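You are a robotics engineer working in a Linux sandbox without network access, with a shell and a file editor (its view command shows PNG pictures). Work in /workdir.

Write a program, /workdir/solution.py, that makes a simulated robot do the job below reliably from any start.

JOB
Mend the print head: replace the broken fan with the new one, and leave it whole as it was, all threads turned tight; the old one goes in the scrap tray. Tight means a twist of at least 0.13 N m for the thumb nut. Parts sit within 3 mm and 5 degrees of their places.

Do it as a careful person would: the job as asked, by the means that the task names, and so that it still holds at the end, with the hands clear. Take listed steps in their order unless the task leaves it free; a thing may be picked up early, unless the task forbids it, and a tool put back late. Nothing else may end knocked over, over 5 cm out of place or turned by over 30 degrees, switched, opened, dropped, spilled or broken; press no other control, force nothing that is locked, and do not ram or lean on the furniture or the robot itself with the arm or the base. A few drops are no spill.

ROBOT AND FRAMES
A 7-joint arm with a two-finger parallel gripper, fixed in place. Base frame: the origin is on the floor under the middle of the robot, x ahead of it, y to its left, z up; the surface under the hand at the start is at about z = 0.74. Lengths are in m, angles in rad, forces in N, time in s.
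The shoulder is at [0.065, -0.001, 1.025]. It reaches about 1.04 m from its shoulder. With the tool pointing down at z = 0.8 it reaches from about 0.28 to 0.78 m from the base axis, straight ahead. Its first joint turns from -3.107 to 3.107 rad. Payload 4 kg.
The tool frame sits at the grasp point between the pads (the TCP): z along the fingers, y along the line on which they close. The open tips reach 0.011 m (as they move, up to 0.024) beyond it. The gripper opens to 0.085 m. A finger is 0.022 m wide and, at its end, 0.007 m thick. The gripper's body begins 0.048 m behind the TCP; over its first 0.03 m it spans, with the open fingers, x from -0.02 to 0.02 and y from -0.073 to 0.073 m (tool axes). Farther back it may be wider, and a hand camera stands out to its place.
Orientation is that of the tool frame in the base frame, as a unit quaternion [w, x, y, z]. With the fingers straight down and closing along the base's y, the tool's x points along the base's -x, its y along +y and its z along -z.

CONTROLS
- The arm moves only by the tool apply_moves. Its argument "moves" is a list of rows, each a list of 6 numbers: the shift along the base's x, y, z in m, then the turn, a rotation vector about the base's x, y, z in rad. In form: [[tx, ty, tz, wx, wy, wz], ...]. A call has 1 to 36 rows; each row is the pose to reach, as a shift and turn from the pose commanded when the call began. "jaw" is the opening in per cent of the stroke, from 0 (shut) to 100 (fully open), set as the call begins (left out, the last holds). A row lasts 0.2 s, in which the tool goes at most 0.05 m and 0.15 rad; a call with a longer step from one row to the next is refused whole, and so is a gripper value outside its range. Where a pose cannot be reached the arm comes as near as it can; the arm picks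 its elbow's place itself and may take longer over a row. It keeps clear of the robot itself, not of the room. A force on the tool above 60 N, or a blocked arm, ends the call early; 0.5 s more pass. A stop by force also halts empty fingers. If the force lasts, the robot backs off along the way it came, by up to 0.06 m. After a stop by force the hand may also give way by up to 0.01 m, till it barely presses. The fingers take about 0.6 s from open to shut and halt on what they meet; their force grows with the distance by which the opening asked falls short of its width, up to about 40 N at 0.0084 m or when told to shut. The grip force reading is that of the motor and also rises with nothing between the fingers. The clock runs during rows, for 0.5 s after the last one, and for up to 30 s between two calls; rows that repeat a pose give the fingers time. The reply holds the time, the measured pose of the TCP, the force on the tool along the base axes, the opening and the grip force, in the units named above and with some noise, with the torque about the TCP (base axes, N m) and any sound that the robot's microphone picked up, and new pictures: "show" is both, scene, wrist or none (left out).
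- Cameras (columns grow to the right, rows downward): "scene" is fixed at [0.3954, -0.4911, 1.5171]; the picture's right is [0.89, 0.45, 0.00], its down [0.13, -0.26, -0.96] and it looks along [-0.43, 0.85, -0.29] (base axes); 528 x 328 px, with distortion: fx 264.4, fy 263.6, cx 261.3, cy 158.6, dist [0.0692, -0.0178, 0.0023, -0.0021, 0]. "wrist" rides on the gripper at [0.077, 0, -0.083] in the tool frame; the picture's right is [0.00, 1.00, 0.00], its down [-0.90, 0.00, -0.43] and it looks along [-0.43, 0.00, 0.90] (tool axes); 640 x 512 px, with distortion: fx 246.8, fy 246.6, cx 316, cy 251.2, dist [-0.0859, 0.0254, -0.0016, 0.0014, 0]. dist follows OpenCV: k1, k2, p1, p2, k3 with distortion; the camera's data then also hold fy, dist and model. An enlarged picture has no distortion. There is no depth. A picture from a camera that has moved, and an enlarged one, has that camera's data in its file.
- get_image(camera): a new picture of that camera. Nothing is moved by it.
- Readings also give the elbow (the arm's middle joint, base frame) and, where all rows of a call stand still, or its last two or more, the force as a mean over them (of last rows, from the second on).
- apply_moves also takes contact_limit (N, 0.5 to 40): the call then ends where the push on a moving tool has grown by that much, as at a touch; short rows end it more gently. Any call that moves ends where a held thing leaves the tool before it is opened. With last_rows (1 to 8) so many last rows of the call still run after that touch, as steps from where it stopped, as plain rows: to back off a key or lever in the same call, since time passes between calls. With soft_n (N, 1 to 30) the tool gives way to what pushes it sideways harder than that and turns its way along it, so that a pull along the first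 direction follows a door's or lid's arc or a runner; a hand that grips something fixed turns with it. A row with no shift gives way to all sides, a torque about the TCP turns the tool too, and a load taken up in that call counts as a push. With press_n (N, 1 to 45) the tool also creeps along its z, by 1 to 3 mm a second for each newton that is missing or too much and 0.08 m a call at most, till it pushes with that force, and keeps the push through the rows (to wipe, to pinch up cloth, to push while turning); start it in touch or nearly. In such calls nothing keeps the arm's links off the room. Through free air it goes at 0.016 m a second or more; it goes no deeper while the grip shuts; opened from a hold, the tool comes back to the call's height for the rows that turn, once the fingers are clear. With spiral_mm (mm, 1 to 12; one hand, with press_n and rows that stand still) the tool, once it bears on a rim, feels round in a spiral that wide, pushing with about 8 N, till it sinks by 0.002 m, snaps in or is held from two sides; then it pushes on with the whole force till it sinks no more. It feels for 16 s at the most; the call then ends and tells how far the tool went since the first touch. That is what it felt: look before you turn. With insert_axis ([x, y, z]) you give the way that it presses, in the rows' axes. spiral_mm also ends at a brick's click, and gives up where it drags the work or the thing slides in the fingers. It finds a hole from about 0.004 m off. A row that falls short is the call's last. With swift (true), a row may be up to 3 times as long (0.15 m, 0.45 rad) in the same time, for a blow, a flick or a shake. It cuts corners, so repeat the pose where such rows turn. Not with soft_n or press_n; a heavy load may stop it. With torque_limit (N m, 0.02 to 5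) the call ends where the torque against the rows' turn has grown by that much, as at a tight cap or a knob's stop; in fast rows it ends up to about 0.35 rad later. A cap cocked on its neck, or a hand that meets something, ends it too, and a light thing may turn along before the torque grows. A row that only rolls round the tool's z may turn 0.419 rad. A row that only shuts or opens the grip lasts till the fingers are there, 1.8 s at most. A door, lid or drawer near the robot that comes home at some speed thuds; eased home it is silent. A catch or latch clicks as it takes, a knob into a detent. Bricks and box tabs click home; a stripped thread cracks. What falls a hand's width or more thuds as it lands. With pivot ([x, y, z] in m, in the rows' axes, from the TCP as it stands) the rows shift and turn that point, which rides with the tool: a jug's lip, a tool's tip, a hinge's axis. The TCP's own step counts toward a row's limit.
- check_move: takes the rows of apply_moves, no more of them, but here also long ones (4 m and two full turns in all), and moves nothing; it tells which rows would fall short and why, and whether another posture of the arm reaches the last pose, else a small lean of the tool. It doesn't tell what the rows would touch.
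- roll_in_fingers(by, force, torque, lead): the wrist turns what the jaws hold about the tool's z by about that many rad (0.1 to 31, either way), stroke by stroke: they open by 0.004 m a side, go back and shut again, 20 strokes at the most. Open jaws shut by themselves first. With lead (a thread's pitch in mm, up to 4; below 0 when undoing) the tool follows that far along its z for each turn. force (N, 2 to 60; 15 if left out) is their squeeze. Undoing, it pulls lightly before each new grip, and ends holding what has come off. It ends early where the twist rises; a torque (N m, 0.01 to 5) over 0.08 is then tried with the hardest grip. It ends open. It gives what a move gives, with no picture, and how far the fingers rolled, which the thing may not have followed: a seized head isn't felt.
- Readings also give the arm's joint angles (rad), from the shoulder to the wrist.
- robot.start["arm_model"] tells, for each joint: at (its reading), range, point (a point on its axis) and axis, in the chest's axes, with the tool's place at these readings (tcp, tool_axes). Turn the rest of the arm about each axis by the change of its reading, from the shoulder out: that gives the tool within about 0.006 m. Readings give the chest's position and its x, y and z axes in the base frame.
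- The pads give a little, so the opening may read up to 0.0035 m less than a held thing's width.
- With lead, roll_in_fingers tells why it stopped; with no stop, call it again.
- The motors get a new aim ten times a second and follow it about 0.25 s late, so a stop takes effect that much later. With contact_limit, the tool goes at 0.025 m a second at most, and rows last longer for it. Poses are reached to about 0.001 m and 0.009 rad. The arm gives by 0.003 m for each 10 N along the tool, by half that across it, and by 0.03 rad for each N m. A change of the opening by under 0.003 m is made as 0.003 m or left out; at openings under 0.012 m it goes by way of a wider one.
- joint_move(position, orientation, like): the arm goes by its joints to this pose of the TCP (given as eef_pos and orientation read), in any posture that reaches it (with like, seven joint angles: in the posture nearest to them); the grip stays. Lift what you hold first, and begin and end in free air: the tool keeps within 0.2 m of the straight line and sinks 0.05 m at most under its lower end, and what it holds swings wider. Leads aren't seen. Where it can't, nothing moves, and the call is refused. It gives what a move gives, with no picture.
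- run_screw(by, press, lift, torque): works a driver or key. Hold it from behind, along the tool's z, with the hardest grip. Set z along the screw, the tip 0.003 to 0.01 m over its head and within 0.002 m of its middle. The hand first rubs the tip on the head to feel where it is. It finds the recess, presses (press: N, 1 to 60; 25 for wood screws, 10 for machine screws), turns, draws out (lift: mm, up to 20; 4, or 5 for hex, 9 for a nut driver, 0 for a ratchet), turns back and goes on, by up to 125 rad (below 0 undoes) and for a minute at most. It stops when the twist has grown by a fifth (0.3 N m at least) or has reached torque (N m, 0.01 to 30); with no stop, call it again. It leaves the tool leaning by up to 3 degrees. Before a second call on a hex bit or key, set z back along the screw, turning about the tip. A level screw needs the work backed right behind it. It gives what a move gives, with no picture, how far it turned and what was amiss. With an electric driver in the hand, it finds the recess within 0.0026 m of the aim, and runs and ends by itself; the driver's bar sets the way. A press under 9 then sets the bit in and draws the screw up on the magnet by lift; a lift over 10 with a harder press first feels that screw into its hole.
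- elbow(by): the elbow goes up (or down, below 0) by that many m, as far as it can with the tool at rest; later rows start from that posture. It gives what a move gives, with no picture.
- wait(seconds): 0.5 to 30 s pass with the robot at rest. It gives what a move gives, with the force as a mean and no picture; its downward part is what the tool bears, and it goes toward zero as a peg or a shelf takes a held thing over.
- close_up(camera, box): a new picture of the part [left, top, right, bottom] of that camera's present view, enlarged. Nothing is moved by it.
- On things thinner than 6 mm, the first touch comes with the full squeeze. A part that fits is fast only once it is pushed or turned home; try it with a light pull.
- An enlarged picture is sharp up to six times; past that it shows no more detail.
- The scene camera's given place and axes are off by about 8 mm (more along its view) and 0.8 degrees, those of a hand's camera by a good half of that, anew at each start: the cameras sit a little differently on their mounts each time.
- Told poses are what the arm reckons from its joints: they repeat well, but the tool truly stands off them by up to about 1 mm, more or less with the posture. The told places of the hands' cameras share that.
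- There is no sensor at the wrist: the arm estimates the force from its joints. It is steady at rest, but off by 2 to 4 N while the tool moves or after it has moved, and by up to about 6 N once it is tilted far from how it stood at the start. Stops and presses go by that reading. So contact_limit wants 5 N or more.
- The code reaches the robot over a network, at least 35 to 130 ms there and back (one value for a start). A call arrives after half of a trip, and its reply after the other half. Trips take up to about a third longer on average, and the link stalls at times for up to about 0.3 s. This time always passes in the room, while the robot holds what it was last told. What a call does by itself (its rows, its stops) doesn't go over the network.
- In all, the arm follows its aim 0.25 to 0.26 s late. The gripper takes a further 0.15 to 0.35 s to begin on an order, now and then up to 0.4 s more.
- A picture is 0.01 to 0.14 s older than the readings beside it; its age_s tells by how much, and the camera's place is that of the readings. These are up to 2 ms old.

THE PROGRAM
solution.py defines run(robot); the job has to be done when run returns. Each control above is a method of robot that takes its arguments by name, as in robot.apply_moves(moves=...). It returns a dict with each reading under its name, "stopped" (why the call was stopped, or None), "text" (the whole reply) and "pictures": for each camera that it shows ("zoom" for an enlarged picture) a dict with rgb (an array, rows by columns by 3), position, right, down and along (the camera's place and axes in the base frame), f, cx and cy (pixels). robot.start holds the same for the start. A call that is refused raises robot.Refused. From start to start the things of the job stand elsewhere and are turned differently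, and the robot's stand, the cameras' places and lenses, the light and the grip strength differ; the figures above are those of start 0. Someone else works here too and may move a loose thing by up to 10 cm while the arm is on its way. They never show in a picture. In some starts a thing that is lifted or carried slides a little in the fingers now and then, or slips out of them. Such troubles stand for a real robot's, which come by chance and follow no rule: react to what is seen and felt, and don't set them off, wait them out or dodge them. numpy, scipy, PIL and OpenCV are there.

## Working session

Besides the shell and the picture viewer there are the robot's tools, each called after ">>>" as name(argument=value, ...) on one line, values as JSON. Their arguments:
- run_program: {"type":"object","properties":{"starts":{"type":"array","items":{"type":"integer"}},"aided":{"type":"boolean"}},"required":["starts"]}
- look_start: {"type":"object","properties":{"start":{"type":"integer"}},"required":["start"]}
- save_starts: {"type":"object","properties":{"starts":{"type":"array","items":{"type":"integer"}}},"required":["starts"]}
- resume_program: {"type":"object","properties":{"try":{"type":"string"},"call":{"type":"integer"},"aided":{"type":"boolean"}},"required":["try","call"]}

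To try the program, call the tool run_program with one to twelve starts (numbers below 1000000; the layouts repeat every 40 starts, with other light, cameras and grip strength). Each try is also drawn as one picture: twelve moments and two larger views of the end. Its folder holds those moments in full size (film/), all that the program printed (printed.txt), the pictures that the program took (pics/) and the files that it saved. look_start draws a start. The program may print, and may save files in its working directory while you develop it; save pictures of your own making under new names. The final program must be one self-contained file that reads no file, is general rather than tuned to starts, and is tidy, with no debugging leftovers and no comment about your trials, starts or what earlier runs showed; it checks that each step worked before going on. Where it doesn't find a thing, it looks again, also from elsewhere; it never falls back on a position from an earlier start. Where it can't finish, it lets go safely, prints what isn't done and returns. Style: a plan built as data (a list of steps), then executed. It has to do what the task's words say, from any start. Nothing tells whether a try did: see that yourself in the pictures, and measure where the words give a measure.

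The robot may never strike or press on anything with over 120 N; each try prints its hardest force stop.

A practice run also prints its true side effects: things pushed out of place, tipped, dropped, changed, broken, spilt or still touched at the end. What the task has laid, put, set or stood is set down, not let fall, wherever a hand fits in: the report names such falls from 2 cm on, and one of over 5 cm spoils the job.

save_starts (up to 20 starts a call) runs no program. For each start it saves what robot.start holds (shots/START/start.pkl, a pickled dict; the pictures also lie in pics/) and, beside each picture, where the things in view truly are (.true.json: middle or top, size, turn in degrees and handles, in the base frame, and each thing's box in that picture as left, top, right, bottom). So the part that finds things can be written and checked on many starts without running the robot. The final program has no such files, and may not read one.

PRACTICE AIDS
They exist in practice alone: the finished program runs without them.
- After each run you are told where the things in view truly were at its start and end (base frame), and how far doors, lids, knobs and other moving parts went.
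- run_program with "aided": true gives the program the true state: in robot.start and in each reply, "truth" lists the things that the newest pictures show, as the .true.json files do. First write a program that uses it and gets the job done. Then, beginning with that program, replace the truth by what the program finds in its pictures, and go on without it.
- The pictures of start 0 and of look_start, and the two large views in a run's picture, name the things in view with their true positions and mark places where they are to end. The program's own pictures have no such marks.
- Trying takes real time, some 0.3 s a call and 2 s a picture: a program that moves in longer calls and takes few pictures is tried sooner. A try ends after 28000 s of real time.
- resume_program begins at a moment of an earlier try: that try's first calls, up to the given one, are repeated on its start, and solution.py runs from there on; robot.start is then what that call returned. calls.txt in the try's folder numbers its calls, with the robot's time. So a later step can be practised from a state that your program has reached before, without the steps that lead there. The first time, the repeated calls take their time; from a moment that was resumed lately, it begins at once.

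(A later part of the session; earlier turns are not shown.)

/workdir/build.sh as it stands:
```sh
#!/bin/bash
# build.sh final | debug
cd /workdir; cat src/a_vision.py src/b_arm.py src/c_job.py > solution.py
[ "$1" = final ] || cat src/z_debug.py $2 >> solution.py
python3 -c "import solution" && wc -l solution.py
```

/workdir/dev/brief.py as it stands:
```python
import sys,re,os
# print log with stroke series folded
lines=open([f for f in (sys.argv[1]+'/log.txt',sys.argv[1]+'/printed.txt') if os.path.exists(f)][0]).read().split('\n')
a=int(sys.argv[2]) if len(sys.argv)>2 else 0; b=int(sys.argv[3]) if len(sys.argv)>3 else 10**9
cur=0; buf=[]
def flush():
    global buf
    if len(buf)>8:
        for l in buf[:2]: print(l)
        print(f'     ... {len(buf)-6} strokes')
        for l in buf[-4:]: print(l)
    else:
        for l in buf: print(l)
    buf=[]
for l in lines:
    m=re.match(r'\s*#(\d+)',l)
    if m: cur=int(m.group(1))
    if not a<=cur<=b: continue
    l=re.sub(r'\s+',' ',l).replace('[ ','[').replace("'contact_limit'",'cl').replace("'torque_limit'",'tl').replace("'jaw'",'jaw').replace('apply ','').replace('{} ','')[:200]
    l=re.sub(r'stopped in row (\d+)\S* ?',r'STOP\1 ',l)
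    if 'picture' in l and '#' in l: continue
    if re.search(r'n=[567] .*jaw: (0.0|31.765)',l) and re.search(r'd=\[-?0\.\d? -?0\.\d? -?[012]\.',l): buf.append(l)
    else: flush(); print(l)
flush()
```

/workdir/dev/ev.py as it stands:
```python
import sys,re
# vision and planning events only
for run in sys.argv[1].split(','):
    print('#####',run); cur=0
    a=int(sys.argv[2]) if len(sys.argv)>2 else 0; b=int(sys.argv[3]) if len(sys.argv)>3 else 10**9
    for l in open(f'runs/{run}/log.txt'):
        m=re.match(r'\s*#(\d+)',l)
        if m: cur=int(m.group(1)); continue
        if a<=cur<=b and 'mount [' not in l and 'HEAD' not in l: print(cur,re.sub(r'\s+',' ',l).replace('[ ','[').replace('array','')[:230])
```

View /workdir/pics/a.png

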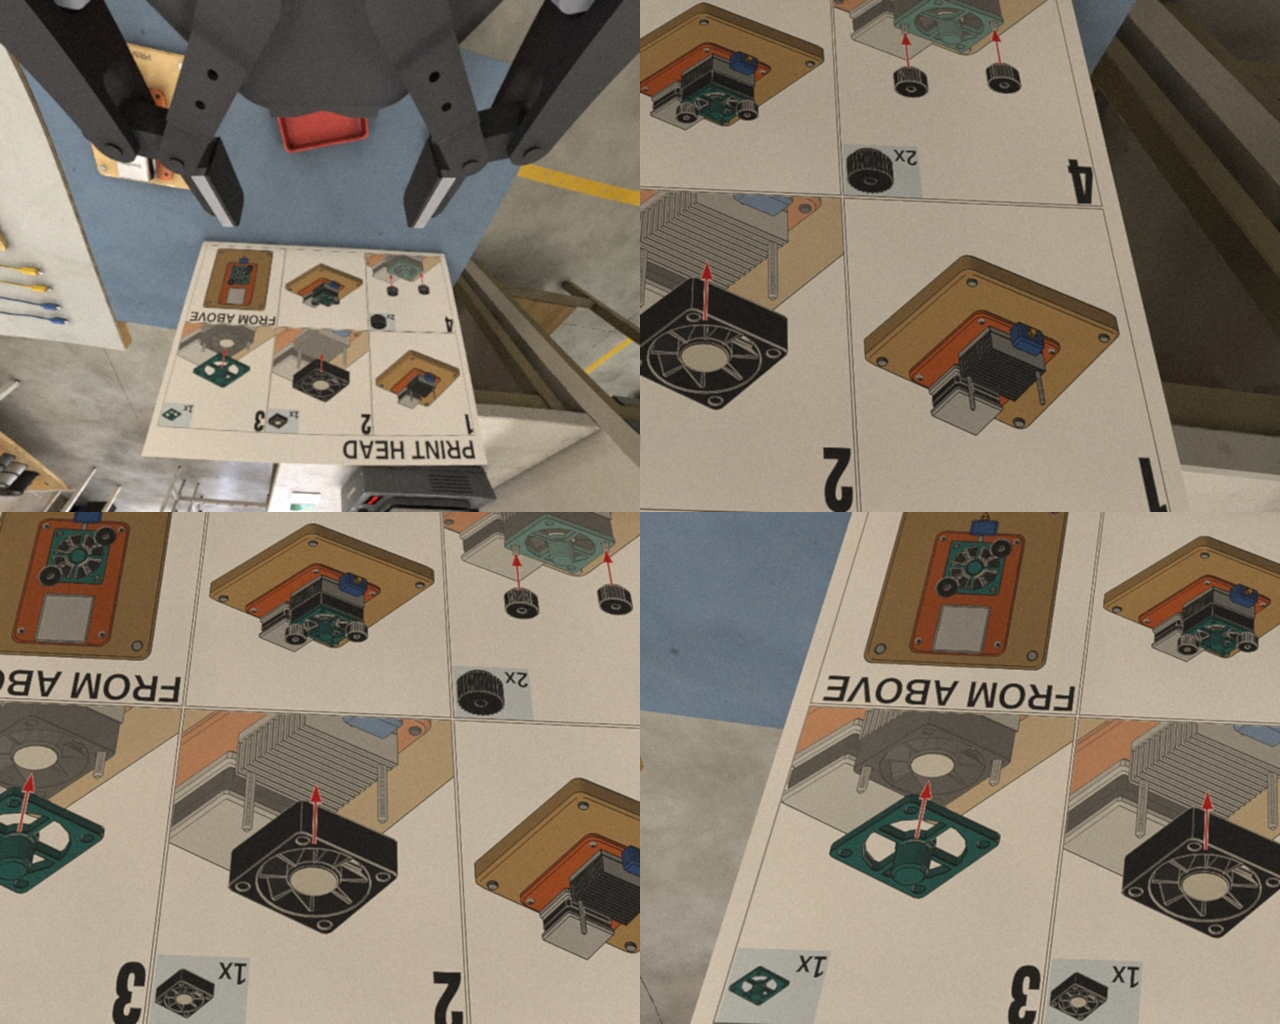

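```bash
cd /workdir && sed -i 's/^SALT, DROPS.*/SALT, DROPS, PER_PART, CHANCE, WILD = 2, 4, 1, 0.45, 0.15/' dev/drop.py && ./build.sh debug dev/drop.py
```

```text
1765 solution.py
```

>>> run_program(starts=[0,4,11,12,18,20,22,23], aided=true)

```text
start 0: the program ran to its end; ended at 950 s after 564 calls; force stops 0; side effects: none; picture: runs/028_start0/film.png
truly, at the start (base frame, m): new fan middle [0.258, 0.414, 0.747], turned -24.0 degrees; fan guard middle [0.41, 0.354, 0.807], turned -45.0 degrees; thumb nut middle [0.382, 0.354, 0.809], turned -45.0 degrees; thumb nut middle [0.438, 0.354, 0.809], turned -45.0 degrees; broken fan middle [0.41, 0.354, 0.791], turned -45.0 degrees; scrap tray top [0.195, 0.61, 0.744], turned -85.0 degrees; scrap tray middle [0.195, 0.61, 0.754], turned -85.0 degrees
truly, at the end (base frame, m): new fan middle [0.41, 0.354, 0.791], turned -44.0 degrees; fan guard middle [0.41, 0.353, 0.807], turned -45.0 degrees; thumb nut middle [0.382, 0.354, 0.809], turned 10.0 degrees; thumb nut middle [0.438, 0.354, 0.809], turned -35.0 degrees; broken fan middle [0.193, 0.611, 0.751], turned -114.0 degrees; scrap tray top [0.195, 0.61, 0.744], turned -85.0 degrees; print head leaflet middle [0.527, 0.615, 0.873], turned -33.0 degrees; scrap tray middle [0.195, 0.61, 0.754], turned -85.0 degrees
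[161] (forced drop of the rear nut at [-120.1   72.3   19.8])
[164] take off the rear thumb nut: the held thing left the tool
[189] (forced drop of the guard at [-141.9   23.8   60. ])
[192] take off the fan guard: the held thing left the tool
[225] (forced drop of the broken fan at [-334.6   28.4   77.8])
[228] put the broken fan in the scrap tray: the held thing left the tool
[564] The print head is mended.

start 4: the program ran to its end; ended at 957 s after 544 calls; force stops 0; side effects: none; picture: runs/028_start4/film.png
truly, at the start (base frame, m): new fan middle [0.302, 0.487, 0.747], turned 58.0 degrees; fan guard middle [0.41, 0.354, 0.807], turned -45.0 degrees; thumb nut middle [0.382, 0.354, 0.809], turned -45.0 degrees; thumb nut middle [0.438, 0.354, 0.809], turned -45.0 degrees; broken fan middle [0.41, 0.354, 0.791], turned -45.0 degrees; scrap tray top [0.143, 0.692, 0.744], turned 134.0 degrees
truly, at the end (base frame, m): new fan middle [0.409, 0.354, 0.791], turned 45.0 degrees; fan guard middle [0.41, 0.354, 0.807], turned -45.0 degrees; thumb nut middle [0.382, 0.354, 0.809], turned -79.0 degrees; thumb nut middle [0.438, 0.354, 0.809], turned -77.0 degrees; broken fan middle [0.143, 0.692, 0.751], turned -96.0 degrees; scrap tray top [0.143, 0.692, 0.744], turned 134.0 degrees; print head leaflet middle [0.414, 0.705, 0.873], turned -41.0 degrees
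[232] (forced drop of the guard at [ 0.  -0.4 84.9])
[235] put the fan guard back: the held thing left the tool
[259] (forced drop of the front nut at [-99.2 -36.4  33.1])
[262] screw on the front thumb nut: the held thing left the tool
[544] The print head is mended.

start 11: the program ran to its end; ended at 947 s after 535 calls; force stops 0; side effects: none; picture: runs/028_start11/film.png
truly, at the start (base frame, m): new fan middle [0.191, 0.677, 0.747], turned -148.0 degrees; fan guard middle [0.516, 0.318, 0.807], turned -45.0 degrees; thumb nut middle [0.488, 0.318, 0.809], turned -45.0 degrees; thumb nut middle [0.544, 0.318, 0.809], turned -45.0 degrees; broken fan middle [0.516, 0.318, 0.791], turned -45.0 degrees; scrap tray top [0.298, 0.542, 0.744], turned 58.0 degrees
truly, at the end (base frame, m): new fan middle [0.516, 0.319, 0.791], turned -135.0 degrees; fan guard middle [0.516, 0.319, 0.807], turned -45.0 degrees; thumb nut middle [0.488, 0.318, 0.809], turned -75.0 degrees; thumb nut middle [0.544, 0.318, 0.809], turned -15.0 degrees; broken fan middle [0.283, 0.558, 0.751], turned 60.0 degrees; scrap tray top [0.298, 0.542, 0.744], turned 58.0 degrees; scrap tray middle [0.298, 0.542, 0.754], turned 58.0 degrees; print head leaflet middle [0.535, 0.695, 0.873], turned -45.0 degrees
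[94] (forced drop of the front nut at [-116.2   -1.4   53.2])
[97] take off the front thumb nut: the held thing left the tool
[175] (forced drop of the rear nut at [-57.2 -25.4  77.3])
[178] take off the rear thumb nut: the held thing left the tool
[223] (forced drop of the guard at [-132.2   72.2   33.3])
[226] take off the fan guard: the held thing left the tool
[245] (forced drop of the broken fan at [-268.4    3.3   79.3])
[248] put the broken fan in the scrap tray: the held thing left the tool
[535] The print head is mended.

start 12: the program ran to its end; ended at 818 s after 433 calls; force stops 0; side effects: none; picture: runs/028_start12/film.png
truly, at the start (base frame, m): new fan middle [0.408, 0.388, 0.747], turned -36.0 degrees; fan guard middle [0.622, 0.283, 0.807], turned -45.0 degrees; thumb nut middle [0.594, 0.283, 0.809], turned -45.0 degrees; thumb nut middle [0.65, 0.283, 0.809], turned -45.0 degrees; broken fan middle [0.622, 0.283, 0.791], turned -45.0 degrees; scrap tray top [0.474, 0.507, 0.744], turned -106.0 degrees
truly, at the end (base frame, m): new fan middle [0.349, 0.503, 0.747], turned 165.0 degrees; fan guard middle [0.329, 0.614, 0.748], turned 17.0 degrees; thumb nut middle [0.523, 0.351, 0.746], turned 76.0 degrees; thumb nut middle [0.616, 0.419, 0.746], turned 140.0 degrees; broken fan middle [0.475, 0.508, 0.751], turned -139.0 degrees; scrap tray top [0.474, 0.507, 0.744], turned -106.0 degrees; scrap tray middle [0.474, 0.507, 0.754], turned -106.0 degrees; print head leaflet middle [0.741, 0.61, 0.873], turned -46.0 degrees
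[89] (forced drop of the front nut at [-119.8   -0.4   54.9])
[92] take off the front thumb nut: the held thing left the tool
[211] (forced drop of the broken fan at [-88.6  18.9  80.2])
[214] put the broken fan in the scrap tray: the held thing left the tool
[298] (forced drop of the guard at [ 0.4 -0.  84.4])
[301] put the fan guard back: the held thing left the tool
[384] put the fan guard back: the fingers met something on the way to the guard
[391] put the fan guard back: the fingers met something on the way to the guard
[400] put the fan guard back: the fingers met something on the way to the guard
[410] put the fan guard back: the fingers met something on the way to the guard
[416] put the fan guard back: stopped in row 4: the force on the tool changed by as much as was asked; the commanded pose now lies on the row's line, as far along as the tool got
[423] put the fan guard back: the fingers met something on the way to the guard
[430] put the fan guard back: the fingers met something on the way to the guard
[430] Stopped: every attempt failed.
[430] Not done: put the fan guard back; screw on the front thumb nut; screw on the rear thumb nut; tighten the front thumb nut; tighten the rear thumb nut; check that the broken fan is in the tray; check the print head; take the hand away.

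start 18: the program ran to its end; ended at 996 s after 576 calls; force stops 0; side effects: none; picture: runs/028_start18/film.png
truly, at the start (base frame, m): new fan middle [0.315, 0.674, 0.747], turned -140.0 degrees; fan guard middle [0.551, 0.283, 0.807], turned -45.0 degrees; thumb nut middle [0.523, 0.283, 0.809], turned -45.0 degrees; thumb nut middle [0.58, 0.283, 0.809], turned -45.0 degrees; broken fan middle [0.551, 0.283, 0.791], turned -45.0 degrees; scrap tray top [0.34, 0.507, 0.744], turned 85.0 degrees
truly, at the end (base frame, m): new fan middle [0.552, 0.283, 0.791], turned -135.0 degrees; fan guard middle [0.551, 0.282, 0.807], turned -45.0 degrees; thumb nut middle [0.523, 0.283, 0.809], turned -115.0 degrees; thumb nut middle [0.58, 0.283, 0.809], turned -16.0 degrees; broken fan middle [0.338, 0.507, 0.751], turned -62.0 degrees; scrap tray top [0.34, 0.507, 0.744], turned 85.0 degrees; scrap tray middle [0.34, 0.507, 0.754], turned 85.0 degrees
[89] (forced drop of the front nut at [-119.4   -0.8   56. ])
[92] take off the front thumb nut: the held thing left the tool
[174] (forced drop of the rear nut at [-119.7   55.4   19.8])
[177] take off the rear thumb nut: the held thing left the tool
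[219] (forced drop of the broken fan at [-308.9    8.8   38.7])
[222] put the broken fan in the scrap tray: the held thing left the tool
[255] (forced drop of the new fan at [-177.1   43.3   54.1])
[258] put the new fan on the studs: the held thing left the tool
[576] The print head is mended.

start 20: the program ran to its end; ended at 1019 s after 604 calls; force stops 0; side effects: none; picture: runs/028_start20/film.png
truly, at the start (base frame, m): new fan middle [0.297, 0.679, 0.747], turned -43.0 degrees; fan guard middle [0.622, 0.354, 0.807], turned -45.0 degrees; thumb nut middle [0.594, 0.354, 0.809], turned -45.0 degrees; thumb nut middle [0.65, 0.354, 0.809], turned -45.0 degrees; broken fan middle [0.622, 0.354, 0.791], turned -45.0 degrees; scrap tray top [0.432, 0.545, 0.744], turned -108.0 degrees
truly, at the end (base frame, m): new fan middle [0.622, 0.354, 0.791], turned 45.0 degrees; fan guard middle [0.622, 0.353, 0.807], turned -45.0 degrees; thumb nut middle [0.594, 0.354, 0.809], turned 91.0 degrees; thumb nut middle [0.65, 0.354, 0.809], turned -159.0 degrees; broken fan middle [0.432, 0.546, 0.751], turned -79.0 degrees; scrap tray top [0.432, 0.545, 0.744], turned -108.0 degrees; scrap tray middle [0.432, 0.545, 0.754], turned -108.0 degrees
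[89] (forced drop of the front nut at [-60.1 -11.7  75.2])
[92] take off the front thumb nut: the held thing left the tool
[170] take off the rear thumb nut: the arm fell short
[173] (forced drop of the rear nut at [-78.4 -20.8 104.4])
[176] take off the rear thumb nut: the held thing left the tool
[232] (forced drop of the guard at [-176.2  -95.8   38.7])
[235] take off the fan guard: the held thing left the tool
[604] The print head is mended.

start 22: the program ran to its end; ended at 996 s after 549 calls; force stops 0; side effects: none; picture: runs/028_start22/film.png
truly, at the start (base frame, m): new fan middle [0.495, 0.461, 0.747], turned 83.0 degrees; fan guard middle [0.657, 0.318, 0.807], turned -45.0 degrees; thumb nut middle [0.629, 0.318, 0.809], turned -45.0 degrees; thumb nut middle [0.686, 0.318, 0.809], turned -45.0 degrees; broken fan middle [0.657, 0.318, 0.791], turned -45.0 degrees; scrap tray top [0.316, 0.592, 0.744], turned -10.0 degrees
truly, at the end (base frame, m): new fan middle [0.658, 0.319, 0.791], turned 45.0 degrees; fan guard middle [0.658, 0.319, 0.807], turned -45.0 degrees; thumb nut middle [0.629, 0.318, 0.809], turned 38.0 degrees; thumb nut middle [0.686, 0.318, 0.809], turned -31.0 degrees; broken fan middle [0.332, 0.578, 0.751], turned -45.0 degrees; scrap tray top [0.316, 0.592, 0.744], turned -10.0 degrees; print head leaflet middle [0.655, 0.701, 0.873], turned -28.0 degrees
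[88] (forced drop of the front nut at [-78.1  -8.3  66.5])
[91] take off the front thumb nut: the held thing left the tool
[219] (forced drop of the guard at [-299.8  -46.3  101.1])
[222] take off the fan guard: the held thing left the tool
[243] (forced drop of the broken fan at [-414.8  -46.9   78.5])
[246] put the broken fan in the scrap tray: the held thing left the tool
[549] The print head is mended.

start 23: the program ran to its end; ended at 1251 s after 735 calls; force stops 0; side effects: none; picture: runs/028_start23/film.png
truly, at the start (base frame, m): new fan middle [0.218, 0.639, 0.747], turned 19.0 degrees; fan guard middle [0.481, 0.354, 0.807], turned -45.0 degrees; thumb nut middle [0.452, 0.354, 0.809], turned -45.0 degrees; thumb nut middle [0.509, 0.354, 0.809], turned -45.0 degrees; broken fan middle [0.481, 0.354, 0.791], turned -45.0 degrees; scrap tray top [0.402, 0.575, 0.744], turned -161.0 degrees
truly, at the end (base frame, m): new fan middle [0.481, 0.353, 0.791], turned 46.0 degrees; fan guard middle [0.48, 0.353, 0.807], turned -45.0 degrees; thumb nut middle [0.452, 0.354, 0.809], turned -55.0 degrees; thumb nut middle [0.509, 0.354, 0.809], turned -27.0 degrees; broken fan middle [0.402, 0.585, 0.751], turned 51.0 degrees; scrap tray top [0.402, 0.575, 0.744], turned -161.0 degrees; scrap tray middle [0.402, 0.575, 0.754], turned -161.0 degrees
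[124] take off the front thumb nut: the front nut does not come off
[135] (forced drop of the front nut at [-99.7  -4.   59.6])
[138] take off the front thumb nut: the held thing left the tool
[331] (forced drop of the guard at [-232.1  -36.1   37.8])
[334] take off the fan guard: the held thing left the tool
[353] (forced drop of the broken fan at [-170.4   81.2   79. ])
[356] put the broken fan in the scrap tray: the held thing left the tool
[386] (forced drop of the new fan at [ 0.9 -0.5 85. ])
[389] put the new fan on the studs: the held thing left the tool
[735] The print head is mended.
```

```bash
cd /workdir; python3 dev/ev.py 028_start12 285 440 | grep -v "^[0-9]* *fit.*in hand" | uniq | cut -c1-210; python3 dev/brief.py runs/028_start20 160 176
```

```text
##### 028_start12
290  fit v057 NEW_FAN share=0.92 [0. -0.5 43.6] yaw=90.0 tilt=0.1 
290 == put the fan guard back (t=556, call 290) 
290  grasp guard w=14 yaw-easy=-0.66 pitch=0.00 roll=0.00 part tilt=0.00 
292  fit v058 GUARD share=0.90 [-132. -87.3 0.1] yaw=-0.1 tilt=0.1 
298 >> (forced drop of the guard at [0.4 -0. 84.4]) 
301 >> put the fan guard back: the held thing left the tool 
305  glimpse v060 GUARD at [1.1 -0.1 61. ] share=0.96 merit=66 [0.5 0.4 59.5] yaw=90.3 tilt=2.3 
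306  glimpse v061 GUARD at [-1.3 -12.1 61. ] share=0.96 merit=66 [0.4 0.4 59.4] yaw=90.3 tilt=2.5 
312  examine [60, 62, 63] GUARD share=0.96 merit=163 [0.5 0.3 63.7] yaw=90.3 tilt=179.4 centre=[0.5 0.3 60.7] | truth [(([0.4, 0.8, 67.2]), 0)] 
312  placed guard [0.5 0.3 63.7] yaw=90.3 tilt=179.4 
312  grasp guard w=51 yaw-easy=1.88 pitch=-0.70 roll=0.01 part tilt=3.13 
314  fit v064 GUARD share=0.83 [-0.4 0.1 63.6] yaw=90.8 tilt=179.7 
314  placed guard [-0.4 0.1 63.6] yaw=90.8 tilt=179.7 
321  putting guard at [-384. -60. 0.] yaw-easy=-1.44 pitch=1.10 part tilt=1.34 
325  putting guard at [-384. -60. 0.] yaw-easy=-1.44 pitch=1.10 part tilt=1.35 
335  glimpse v068 GUARD at [-418.8 -76.9 2.9] share=1.00 merit=60 [-415.5 -75. 18.7] yaw=-151.6 tilt=179.4 
336  glimpse v069 GUARD at [-11.7 -38. 40.6] share=0.49 merit=4 [-12.7 -22.2 37.4] yaw=79.8 tilt=58.3 
342  examine [68, 70, 71] GUARD share=0.90 merit=149 [-415.7 -75.4 17.4] yaw=118.6 tilt=179.2 centre=[-415.6 -75.4 14.4] | truth [(([-415.4, -75.5, 8.1]), 180)] 
342  placed guard [-415.7 -75.4 17.4] yaw=118.6 tilt=179.2 
342  grasp guard w=51 yaw-easy=1.66 pitch=-0.70 roll=-0.00 part tilt=3.13 
344  fit v072 GUARD share=0.99 [-415.4 -75.8 16.8] yaw=118.3 tilt=179.3 
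344  placed guard [-415.4 -75.8 16.8] yaw=118.3 tilt=179.3 
349  putting guard at [-384. -60. 0.] yaw-easy=-1.44 pitch=1.10 part tilt=1.36 
357  putting guard at [-432. 40. -0.] yaw-easy=-0.85 pitch=1.10 part tilt=1.36 
361  putting guard at [-432. 40. -0.] yaw-easy=-0.85 pitch=1.10 part tilt=1.35 
370  glimpse v079 GUARD at [-442.2 26.7 2.8] share=0.97 merit=69 [-440.8 25. 1.5] yaw=62.1 tilt=2.4 
371  glimpse v080 GUARD at [-10.9 -40.3 38.6] share=0.32 merit=0 [-6.1 -38.2 41.3] yaw=-118.3 tilt=134.6 
377  examine [79, 81, 82] GUARD share=1.00 merit=180 [-440.8 24.7 5.2] yaw=151.9 tilt=179.9 centre=[-440.8 24.7 2.2] | truth [(([-440.8, 24.9, 8. ]), 0)] 
377  placed guard [-440.8 24.7 5.2] yaw=151.9 tilt=179.9 
377  grasp guard w=51 yaw-easy=2.27 pitch=-0.70 roll=0.00 part tilt=3.14 
379  fit v083 GUARD share=0.89 [-440.8 23.7 4.9] yaw=152.0 tilt=179.9 
379  placed guard [-440.8 23.7 4.9] yaw=152.0 tilt=179.9 
384 >> put the fan guard back: the fingers met something on the way to the guard 
385  grasp guard w=51 yaw-easy=-2.42 pitch=-0.70 roll=0.00 part tilt=3.14 
389  fit v084 GUARD share=0.86 [-440. 24.2 5. ] yaw=152.0 tilt=179.9 
389  placed guard [-440. 24.2 5. ] yaw=152.0 tilt=179.9 
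391 >> put the fan guard back: the fingers met something on the way to the guard 
392  grasp guard w=51 yaw-easy=-0.87 pitch=1.00 roll=-0.00 part tilt=3.14 
395  fit v085 GUARD share=0.99 [-440.2 23.4 5.1] yaw=152.0 tilt=179.9 
395  placed guard [-440.2 23.4 5.1] yaw=152.0 tilt=179.9 
400 >> put the fan guard back: the fingers met something on the way to the guard 
401  grasp guard w=14 yaw-easy=1.48 pitch=-0.50 roll=0.00 part tilt=3.14 
405  fit v086 GUARD share=1.00 [-441.2 24. 4.9] yaw=151.9 tilt=179.8 
405  placed guard [-441.2 24. 4.9] yaw=151.9 tilt=179.8 
410 >> put the fan guard back: the fingers met something on the way to the guard 
411  grasp guard w=51 yaw-easy=0.72 pitch=0.90 roll=-0.00 part tilt=3.14 
415  fit v087 GUARD share=0.94 [-438.9 25.9 5.5] yaw=152.1 tilt=179.7 
415  placed guard [-438.9 25.9 5.5] yaw=152.1 tilt=179.7 
416 >> put the fan guard back: stopped in row 4: the force on the tool changed by as much as was asked; the commanded pose now lies on the row's line, as far along as the tool got 
417  grasp guard w=14 yaw-easy=-1.63 pitch=-0.30 roll=-0.00 part tilt=3.14 
421  fit v088 GUARD share=0.96 [-439.2 25.8 5.2] yaw=152.3 tilt=179.9 
421  placed guard [-439.2 25.8 5.2] yaw=152.3 tilt=179.9 
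423 >> put the fan guard back: the fingers met something on the way to the guard 
424  grasp guard w=51 yaw-easy=-2.42 pitch=-0.20 roll=0.00 part tilt=3.14 
427  fit v089 GUARD share=0.94 [-441.1 27. 5.4] yaw=152.2 tilt=179.9 
427  fit v089 GUARD share=0.95 [-441.1 27. 5.4] yaw=152.2 tilt=179.9 
427  placed guard [-441.1 27. 5.4] yaw=152.2 tilt=179.9 
430 >> put the fan guard back: the fingers met something on the way to the guard 
430 >> Stopped: every attempt failed. 
430 >> Not done: put the fan guard back; screw on the front thumb nut; screw on the rear thumb nut; tighten the front thumb nut; tighten the rear thumb nut; check that the broken fan is in the tray; check the p
 #160 332s n=6 d=[0.2 0. -2. ] {jaw: np.float64(32.235)} -> [20. 20.4 91.7] w=27.2 F=[0.4, -0.9, 0.8] Tz=0.08 j3=0.6 j5=-0.6 j6=1.4 j7=-1.0 
 #161 335s n=6 d=[-0.2 -0. 2.2] {jaw: 0.0} -> [20.5 20.3 91.5] w=20.0 F=[2.7, -0.6, -5.0] Tz=-0.09 j3=-0.3 j5=0.3 j6=1.4 j7=0.1 
 #162 338s n=6 d=[0.2 0. -2. ] {jaw: np.float64(32.235)} -> [20.6 20.7 92.5] w=27.6 F=[-0.2, -2.2, 1.5] Tz=0.23 j3=0.6 j5=-0.6 j6=1.4 j7=-1.0 
 #163 340s n=6 d=[-0.2 -0. 2.2] {jaw: 0.0} -> [20.6 20.3 92.5] w=20.0 F=[3.0, -0.8, -3.8] Tz=0.12 j3=-0.3 j5=0.3 j6=1.4 j7=0.1 
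 #164 343s n=6 d=[0.2 0. -2. ] {jaw: np.float64(32.235)} -> [20.1 20.2 92.8] w=27.6 F=[0.5, 0.2, 0.1] Tz=0.03 j3=0.6 j5=-0.6 j6=1.4 j7=-1.0 
 #165 346s n=6 d=[-0.2 -0. 2.2] {jaw: 0.0} -> [20.6 20. 92.6] w=19.2 F=[0.9, -1.4, -3.6] Tz=-0.07 j3=-0.3 j5=0.3 j6=1.4 j7=0.1 
 #166 348s n=6 d=[0.2 0. -2. ] {jaw: np.float64(32.235)} -> [20.2 20. 93.1] w=27.2 F=[-0.3, 0.6, 1.2] Tz=0.05 j3=0.6 j5=-0.6 j6=1.4 j7=-1.0 
 #167 351s n=6 d=[-0.2 -0. 2.2] {jaw: 0.0} -> [20.6 19.9 93.2] w=19.2 F=[3.2, 0.4, -3.5] Tz=-0.08 j3=-0.3 j5=0.3 j6=1.4 j7=0.1 
 #168 354s n=6 d=[0.2 0. -2. ] {jaw: np.float64(32.235)} -> [19.9 20.1 92.5] w=27.2 F=[-0.6, 1.2, -0.2] Tz=0.01 j3=0.6 j5=-0.6 j6=1.4 j7=-1.0 
 #169 356s n=6 d=[-0.2 -0. 2.2] {jaw: 0.0} -> [20.4 19.4 93.8] w=19.6 F=[2.3, -2.3, -3.6] Tz=0.22 j3=-0.3 j5=0.3 j6=1.4 j7=0.1 
 #170 358s n=5 d=[0. 0. 12.] {cl: 12} -> [20.5 19.5 93.8] w=19.6 F=[7.1, 0.6, -12.9] Tz=0.25 j3=-0.3 j5=0.3 j6=1.4 j7=0.1 
>> take off the rear thumb nut: the arm fell short
 #171 360s n=3 d=[0. 0.1 20. ] -> [20.5 18.6 93.9] w=19.2 F=[2.8, -1.2, -2.9] Tz=0.23 j3=-0.3 j5=0.3 j6=1.4 j7=0.1 STOP3 the arm was blocked; the commanded pose is 
 putting rear nut at [-120. -56. 0.] yaw-easy=-0.86 pitch=-0.00 part tilt=0.00
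 #172 362s n=7 d=[-108.7 33.1 -9.3] -> [-79.8 -34.7 86.4] w=0.0 F=[0.9, 0.5, 2.8] Tz=-0.02 j3=-0.2 j5=0.2 j6=1.1 j7=-0.7 STOP7 the held thing left the tool; the commande 
 #173 364s n=8 d=[0. 0. 40.] -> [-79.9 -34.4 126.4] w=0.0 F=[-0.9, 1.2, -0.4] Tz=-0.05 j3=-0.1 j5=0.3 j6=0.2 j7=-0.8 stops so far: 1
>> (forced drop of the rear nut at [-78.4 -20.8 104.4])
 #174 366s n=3 d=[0. 0. 0.] {jaw: 23.529} -> [-79.8 -34.3 126.5] w=20.0 F=[-0.9, 1.1, -0.4] Tz=-0.05 j3=-0.1 j5=0.3 j6=0.2 j7=-0.8 stops so far: 1
 #175 367s n=2 d=[0. 0. 15.] -> [-78.9 -35.1 141.4] w=20.0 F=[0.5, -0.6, -0.3] Tz=-0.03 j3=-0.1 j5=0.3 j6=0.2 j7=-0.8 stops so far: 1
 #176 368s n=2 d=[0. 0. 0.] {jaw: 0.0} -> [-79.8 -34.9 141.8] w=0.0 F=[-0.1, 0.3, -0.5] Tz=-0.1 j3=-0.1 j5=0.3 j6=0.2 j7=-0.8 stops so far: 1
>> take off the rear thumb nut: the held thing left the tool
```

```bash
cd /workdir && python3 dev/brief.py runs/028_start23 26 140 | cut -c1-170 | awk 'NR<30 || NR%5==0 || NR>92'
```

```text
 fit v012 NEW_FAN share=1.00 [-388.3 16.1 0. ] yaw=64.1 tilt=0.0
 fit v012 NEW_FAN share=1.00 [-388.3 16.1 0. ] yaw=64.1 tilt=0.0
 #27 42s n=15 d=[-236.4 217. 1.1] {jaw: 100.0} -> [-363.8 -8.7 300.5] w=85.2 F=[1.9, -0.5, 2.2] Tz=0.04 j3=-0.0 j5=0.0 j6=1.7 j7=-0.0 
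== take off the front thumb nut (t=42, call 28)
 #29 47s n=16 d=[235.2 -251. -163.6] {jaw: np.float64(32.235)} -> [-19.4 -19.9 137.5] w=28.0 F=[2.1, 2.6, 0.3] Tz=-0.1 j3=0.1 j5=-0.1 j6=1.0 j7=0.1 
 fit v014 NUT share=0.97 [-19.7 -20. 63.1] yaw=-0.1 tilt=0.1
 #31 50s n=14 d=[-0.2 0.1 -28.3] {jaw: np.float64(32.235)} -> [-19.8 -20.2 108.9] w=28.0 F=[2.0, 0.2, 0.7] Tz=-0.05 j3=0.5 j5=-0.4 j6=1.0 j7=-1.1 
 #32 51s n=2 d=[0. 0.1 0. ] {cl: 12} -> [-19.8 -20.1 109.1] w=28.0 F=[1.9, 0.3, 0.5] Tz=-0.06 j3=0.5 j5=-0.4 j6=1.0 j7=-1.1 
 #33 53s n=6 d=[0. 0. -20.] {cl: 8} -> [-20.3 -19.7 88.5] w=28.0 F=[0.9, 0.0, 1.5] Tz=-0.07 j3=0.5 j5=-0.4 j6=0.9 j7=-1.1 
 #34 55s n=6 d=[-0. 0.1 2.1] {jaw: 0.0} -> [-19.3 -21.8 89.8] w=19.2 F=[-0.8, -0.8, 0.0] Tz=0.02 j3=-0.5 j5=0.4 j6=1.0 j7=-0.4 
 #35 56s n=5 d=[0. 0. 12.] {cl: 12} -> [-19.1 -21.8 89.9] w=19.2 F=[-0.7, -2.3, 1.1] Tz=0.04 j3=-0.5 j5=0.4 j6=0.9 j7=-0.4 STOP3 the force on the tool changed by as much 
 #36 59s n=6 d=[0.6 1.9 -0.8] {jaw: np.float64(32.235)} -> [-21.5 -18.8 88.8] w=27.2 F=[0.9, 0.6, 1.5] Tz=0.0 j3=0.5 j5=-0.4 j6=1.0 j7=-1.1 
 #37 62s n=6 d=[0. 0. 2.2] {jaw: 0.0} -> [-19.5 -23.1 89.3] w=18.8 F=[-2.6, -5.9, -0.1] Tz=-0.12 j3=-0.4 j5=0.4 j6=1.0 j7=-0.3 
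 #38 64s n=6 d=[0. 0. -2.] {jaw: np.float64(32.235)} -> [-21. -17.3 90. ] w=27.2 F=[0.0, -0.2, 0.4] Tz=0.01 j3=0.6 j5=-0.5 j6=1.0 j7=-1.1 
 #39 66s n=6 d=[0. 0. 2.2] {jaw: 0.0} -> [-19.5 -22.1 90.2] w=19.2 F=[0.1, -4.2, 2.1] Tz=-0.12 j3=-0.4 j5=0.4 j6=0.9 j7=-0.3 
 #40 69s n=6 d=[0. 0. -2.] {jaw: np.float64(32.235)} -> [-21.8 -17.7 89.3] w=27.2 F=[2.0, -0.5, 0.2] Tz=0.09 j3=0.6 j5=-0.5 j6=1.0 j7=-1.0 
 #41 71s n=6 d=[0. 0. 2.2] {jaw: 0.0} -> [-19.5 -22.8 89.8] w=19.6 F=[-2.6, -5.5, 1.6] Tz=-0.01 j3=-0.4 j5=0.4 j6=0.9 j7=-0.3 
 #42 74s n=6 d=[0. 0. -2.] {jaw: np.float64(32.235)} -> [-21.3 -18. 90.8] w=27.6 F=[0.9, -0.2, 0.2] Tz=0.01 j3=0.6 j5=-0.5 j6=1.0 j7=-1.0 
 #43 76s n=6 d=[0. 0. 2.2] {jaw: 0.0} -> [-19.3 -22.7 89.7] w=20.0 F=[-3.1, -4.6, 1.9] Tz=-0.2 j3=-0.4 j5=0.3 j6=0.9 j7=-0.3 
 #44 79s n=6 d=[0. 0. -2.] {jaw: np.float64(32.235)} -> [-21.5 -17.7 90.5] w=27.6 F=[2.2, -1.3, 1.3] Tz=-0.02 j3=0.6 j5=-0.5 j6=1.0 j7=-1.0 
 #45 81s n=6 d=[0. 0. 2.2] {jaw: 0.0} -> [-19.3 -22.7 90.6] w=20.0 F=[-1.1, -5.1, -0.9] Tz=-0.15 j3=-0.3 j5=0.3 j6=0.9 j7=-0.3 
 #46 84s n=6 d=[0. 0. -2.] {jaw: np.float64(32.235)} -> [-21.5 -18. 90.8] w=27.6 F=[2.4, -0.2, 0.4] Tz=-0.12 j3=0.6 j5=-0.5 j6=1.0 j7=-1.0 
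 #47 86s n=6 d=[0. 0. 2.2] {jaw: 0.0} -> [-19.5 -22.8 90.5] w=19.2 F=[-2.8, -5.9, 1.5] Tz=0.02 j3=-0.3 j5=0.3 j6=0.9 j7=-0.3 
 #48 89s n=6 d=[0. 0. -2.] {jaw: np.float64(32.235)} -> [-21. -17.9 90.6] w=27.2 F=[0.8, 0.3, 1.2] Tz=0.11 j3=0.6 j5=-0.5 j6=1.0 j7=-1.0 
 #49 91s n=6 d=[0. 0. 2.2] {jaw: 0.0} -> [-19.4 -22.3 90.8] w=19.2 F=[-0.6, -6.3, -0.5] Tz=-0.06 j3=-0.3 j5=0.3 j6=0.9 j7=-0.3 
 #50 94s n=6 d=[0. 0. -2.] {jaw: np.float64(32.235)} -> [-21.3 -18.4 90.8] w=27.2 F=[1.8, 1.0, 0.4] Tz=-0.14 j3=0.6 j5=-0.5 j6=1.0 j7=-1.0 
 #51 96s n=6 d=[0. 0. 2.2] {jaw: 0.0} -> [-19.6 -22.7 91. ] w=19.6 F=[-0.9, -6.3, -0.1] Tz=-0.03 j3=-0.3 j5=0.3 j6=0.9 j7=-0.3 
 #52 100s n=6 d=[0. 0. -2.] {jaw: np.float64(32.235)} -> [-21. -18.3 90.6] w=27.6 F=[1.0, 0.8, 0.7] Tz=-0.04 j3=0.7 j5=-0.6 j6=1.0 j7=-1.0 
 #53 102s n=6 d=[0. 0. 2.2] {jaw: 0.0} -> [-19.7 -22.3 91.1] w=19.6 F=[-0.4, -4.7, 0.3] Tz=0.02 j3=-0.3 j5=0.3 j6=0.9 j7=-0.3 
 #54 105s n=6 d=[0. 0. -2.] {jaw: np.float64(32.235)} -> [-21.1 -17.8 90.9] w=27.6 F=[1.2, 0.2, 0.2] Tz=-0.08 j3=0.7 j5=-0.6 j6=1.0 j7=-1.0 
 #59 117s n=6 d=[0. 0. 2.2] {jaw: 0.0} -> [-19.4 -22.6 91.5] w=19.2 F=[-1.1, -3.3, -1.4] Tz=-0.15 j3=-0.3 j5=0.3 j6=0.9 j7=-0.3 
 #64 130s n=6 d=[0. 0. -2.] {jaw: np.float64(32.235)} -> [-21.3 -18.4 91.8] w=27.6 F=[1.5, 0.5, 0.5] Tz=-0.11 j3=0.7 j5=-0.6 j6=1.0 j7=-1.0 
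 #69 143s n=6 d=[0. 0. 2.2] {jaw: 0.0} -> [-19.4 -22.1 92.2] w=19.2 F=[-1.0, -3.0, -2.1] Tz=0.01 j3=-0.3 j5=0.3 j6=0.9 j7=-0.3 
 #74 156s n=6 d=[0. 0. -2.] {jaw: np.float64(32.235)} -> [-21.3 -18.4 93.5] w=27.6 F=[1.3, 0.3, 0.4] Tz=-0.05 j3=0.7 j5=-0.6 j6=1.0 j7=-1.0 
 #79 168s n=6 d=[0. 0. 2.2] {jaw: 0.0} -> [-19.3 -22.4 94. ] w=18.8 F=[-2.9, -3.4, 0.2] Tz=-0.07 j3=-0.3 j5=0.3 j6=0.9 j7=-0.2 
 #84 180s n=6 d=[0. 0. -2.] {jaw: np.float64(32.235)} -> [-21.1 -18. 93.9] w=27.6 F=[0.3, -0.2, 0.1] Tz=0.07 j3=0.7 j5=-0.6 j6=1.0 j7=-1.0 
 #89 193s n=6 d=[0. 0. 2.2] {jaw: 0.0} -> [-19.3 -21.4 95.4] w=19.6 F=[-1.0, -2.9, 0.1] Tz=-0.06 j3=-0.3 j5=0.3 j6=0.9 j7=-0.2 
 #94 206s n=6 d=[0. 0. -2.] {jaw: np.float64(32.235)} -> [-21. -18.4 95.1] w=27.6 F=[1.7, -0.1, 0.5] Tz=0.03 j3=0.7 j5=-0.6 j6=1.0 j7=-1.0 
 #99 218s n=6 d=[0. 0. 2.] {jaw: 0.0} -> [-19.6 -23. 95.3] w=19.2 F=[-3.9, -6.5, 1.0] Tz=0.07 j3=-0.3 j5=0.3 j6=0.9 j7=-0.2 
 #104 230s n=6 d=[0. 0. -2.] {jaw: np.float64(32.235)} -> [-21.1 -18.2 94.9] w=27.6 F=[1.2, 0.2, -0.6] Tz=0.12 j3=0.7 j5=-0.6 j6=1.0 j7=-1.0 
 #109 243s n=6 d=[0. 0. 2.] {jaw: 0.0} -> [-19.6 -21.5 95.8] w=19.6 F=[-1.1, -1.5, -0.1] Tz=-0.21 j3=-0.3 j5=0.3 j6=0.9 j7=-0.2 
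 #114 256s n=6 d=[0. 0. -2.] {jaw: np.float64(32.235)} -> [-21.3 -18.2 95.8] w=27.2 F=[2.2, -1.0, 0.3] Tz=-0.21 j3=0.7 j5=-0.6 j6=1.0 j7=-1.0 
 #117 263s n=6 d=[0. 0. 2.] {jaw: 0.0} -> [-19.6 -21.6 96. ] w=20.0 F=[-1.7, -5.5, 0.9] Tz=-0.11 j3=-0.3 j5=0.3 j6=0.9 j7=-0.2 
 #118 266s n=6 d=[0. 0. -2.] {jaw: np.float64(32.235)} -> [-21.3 -17.6 95.6] w=27.6 F=[1.0, -0.9, 0.5] Tz=-0.2 j3=0.7 j5=-0.6 j6=1.0 j7=-1.0 
 #119 269s n=6 d=[0. 0. 2.] {jaw: 0.0} -> [-19.5 -22.3 95.4] w=20.0 F=[-1.3, -4.7, 0.0] Tz=-0.15 j3=-0.3 j5=0.3 j6=0.9 j7=-0.2 
 #120 271s n=6 d=[0. 0. -2.] {jaw: np.float64(32.235)} -> [-21. -18.6 94.6] w=28.0 F=[-0.1, -0.3, 1.1] Tz=0.01 j3=0.7 j5=-0.6 j6=1.0 j7=-1.0 
 #121 274s n=6 d=[0. 0. 2.] {jaw: 0.0} -> [-19.3 -20.8 95.5] w=19.6 F=[-1.2, -3.1, 0.3] Tz=-0.06 j3=-0.3 j5=0.3 j6=0.9 j7=-0.2 
 #122 277s n=6 d=[0. 0. -2.] {jaw: np.float64(32.235)} -> [-20.3 -17.8 94.9] w=27.6 F=[1.4, 0.0, 0.0] Tz=0.07 j3=0.7 j5=-0.6 j6=1.0 j7=-1.0 
 #123 279s n=6 d=[0. 0. 2.] {jaw: 0.0} -> [-19.4 -21.1 95.3] w=19.2 F=[-0.2, -3.4, -0.3] Tz=0.07 j3=-0.3 j5=0.3 j6=0.9 j7=-0.2 
 #124 282s n=6 d=[0. 0. -2.] {jaw: np.float64(32.235)} -> [-21.1 -18.7 95.1] w=27.2 F=[1.3, -0.6, 1.2] Tz=0.03 j3=0.7 j5=-0.6 j6=1.0 j7=-1.0 
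>> take off the front thumb nut: the front nut does not come off
 #125 283s n=3 d=[-0.1 -0. 20. ] -> [-20.7 -18.5 114.9] w=27.2 F=[1.2, 0.9, -0.3] Tz=-0.07 j3=0.7 j5=-0.6 j6=1.1 j7=-1.0 
 #126 285s elbow n=1 d=[0. 0. 0.] {'by': 0.4} -> [-20.8 -18.3 115.1] w=27.2 F=[1.4, -0.1, 1.0] Tz=-0.06 j3=0.2 j5=-0.1 j6=1.0 j7=-1.3 
 #127 288s n=13 d=[-0.5 -1.9 21.9] {jaw: np.float64(32.235)} -> [-19.9 -20.1 137.3] w=27.2 F=[2.2, 0.6, 0.5] Tz=-0.08 j3=-0.2 j5=0.1 j6=1.0 j7=-0.1 
 fit v015 NUT share=0.95 [-19.9 -20. 66.9] yaw=-0.1 tilt=0.5
 #129 292s n=14 d=[-0.1 0.2 -24.4] {jaw: np.float64(32.235)} -> [-20.1 -19.7 112.8] w=27.2 F=[1.0, -1.0, 0.7] Tz=0.0 j3=0.2 j5=-0.2 j6=1.0 j7=-1.3 
 #130 292s n=2 d=[-0.1 -0.1 -0. ] {cl: 12} -> [-20.1 -19.7 112.9] w=27.2 F=[0.8, -1.0, 0.8] Tz=0.01 j3=0.2 j5=-0.2 j6=1.0 j7=-1.3 
 #131 294s n=6 d=[0. 0. -20.] {cl: 8} -> [-20.4 -20.1 92.2] w=27.2 F=[1.3, 0.0, 1.5] Tz=0.05 j3=0.2 j5=-0.2 j6=0.9 j7=-1.3 
 #132 296s n=6 d=[-0.1 -0.1 2.1] {jaw: 0.0} -> [-19.3 -21.8 93.6] w=19.6 F=[-1.6, -2.9, 0.1] Tz=-0.21 j3=-0.8 j5=0.7 j6=1.1 j7=-0.5 
 #133 298s n=5 d=[0. 0. 12.] {cl: 12} -> [-19.8 -20.3 106.9] w=19.6 F=[0.8, -0.6, 0.3] Tz=-0.21 j3=-0.8 j5=0.7 j6=1.1 j7=-0.5 
 putting front nut at [-120. 0. 0.] yaw-easy=-1.03 pitch=-0.00 part tilt=0.00
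 #134 300s elbow n=1 d=[0. 0. 0.] {'by': 0.4} -> [-19.9 -20.3 106.9] w=19.6 F=[0.0, -0.7, 0.4] Tz=-0.22 j3=-0.3 j5=0.2 j6=0.9 j7=-0.2 
 #135 303s n=10 d=[-45.1 68.2 -20.8] -> [-99.7 -3.9 85.5] w=19.6 F=[2.3, -0.6, 0.0] Tz=-0.09 j3=-0.1 j5=0.1 j6=0.9 j7=-0.9 
>> (forced drop of the front nut at [-99.7 -4. 59.6])
 #136 304s n=3 d=[0. 0. 0.] {jaw: 46.588} -> [-99.6 -4. 85.5] w=39.2 F=[2.0, -0.7, 0.1] Tz=-0.07 j3=-0.1 j5=0.1 j6=0.9 j7=-0.9 
 #137 305s n=2 d=[0. 0. 15.] -> [-99.5 -3.8 100.7] w=39.2 F=[0.6, 0.8, 0.6] Tz=-0.1 j3=-0.1 j5=0.1 j6=1.0 j7=-0.9 
 #138 307s n=2 d=[0. 0. 0.] {jaw: 0.0} -> [-99.6 -3.7 100.8] w=0.0 F=[0.5, 0.7, 0.4] Tz=-0.11 j3=-0.1 j5=0.1 j6=1.0 j7=-0.9 
>> take off the front thumb nut: the held thing left the tool
 #139 308s n=4 d=[0.1 -0. 20. ] -> [-100.3 -3.3 121.3] w=0.0 F=[1.8, 0.1, 0.2] Tz=-0.15 j3=-0.1 j5=0.1 j6=1.0 j7=-0.9 
 #140 311s n=9 d=[-25.1 -30.9 98.9] {jaw: 100.0} -> [-95.3 -43.4 220.2] w=85.2 F=[2.4, -0.7, -0.9] Tz=-0.07 j3=-0.3 j5=0.2 j6=1.2 j7=-0.1 
```

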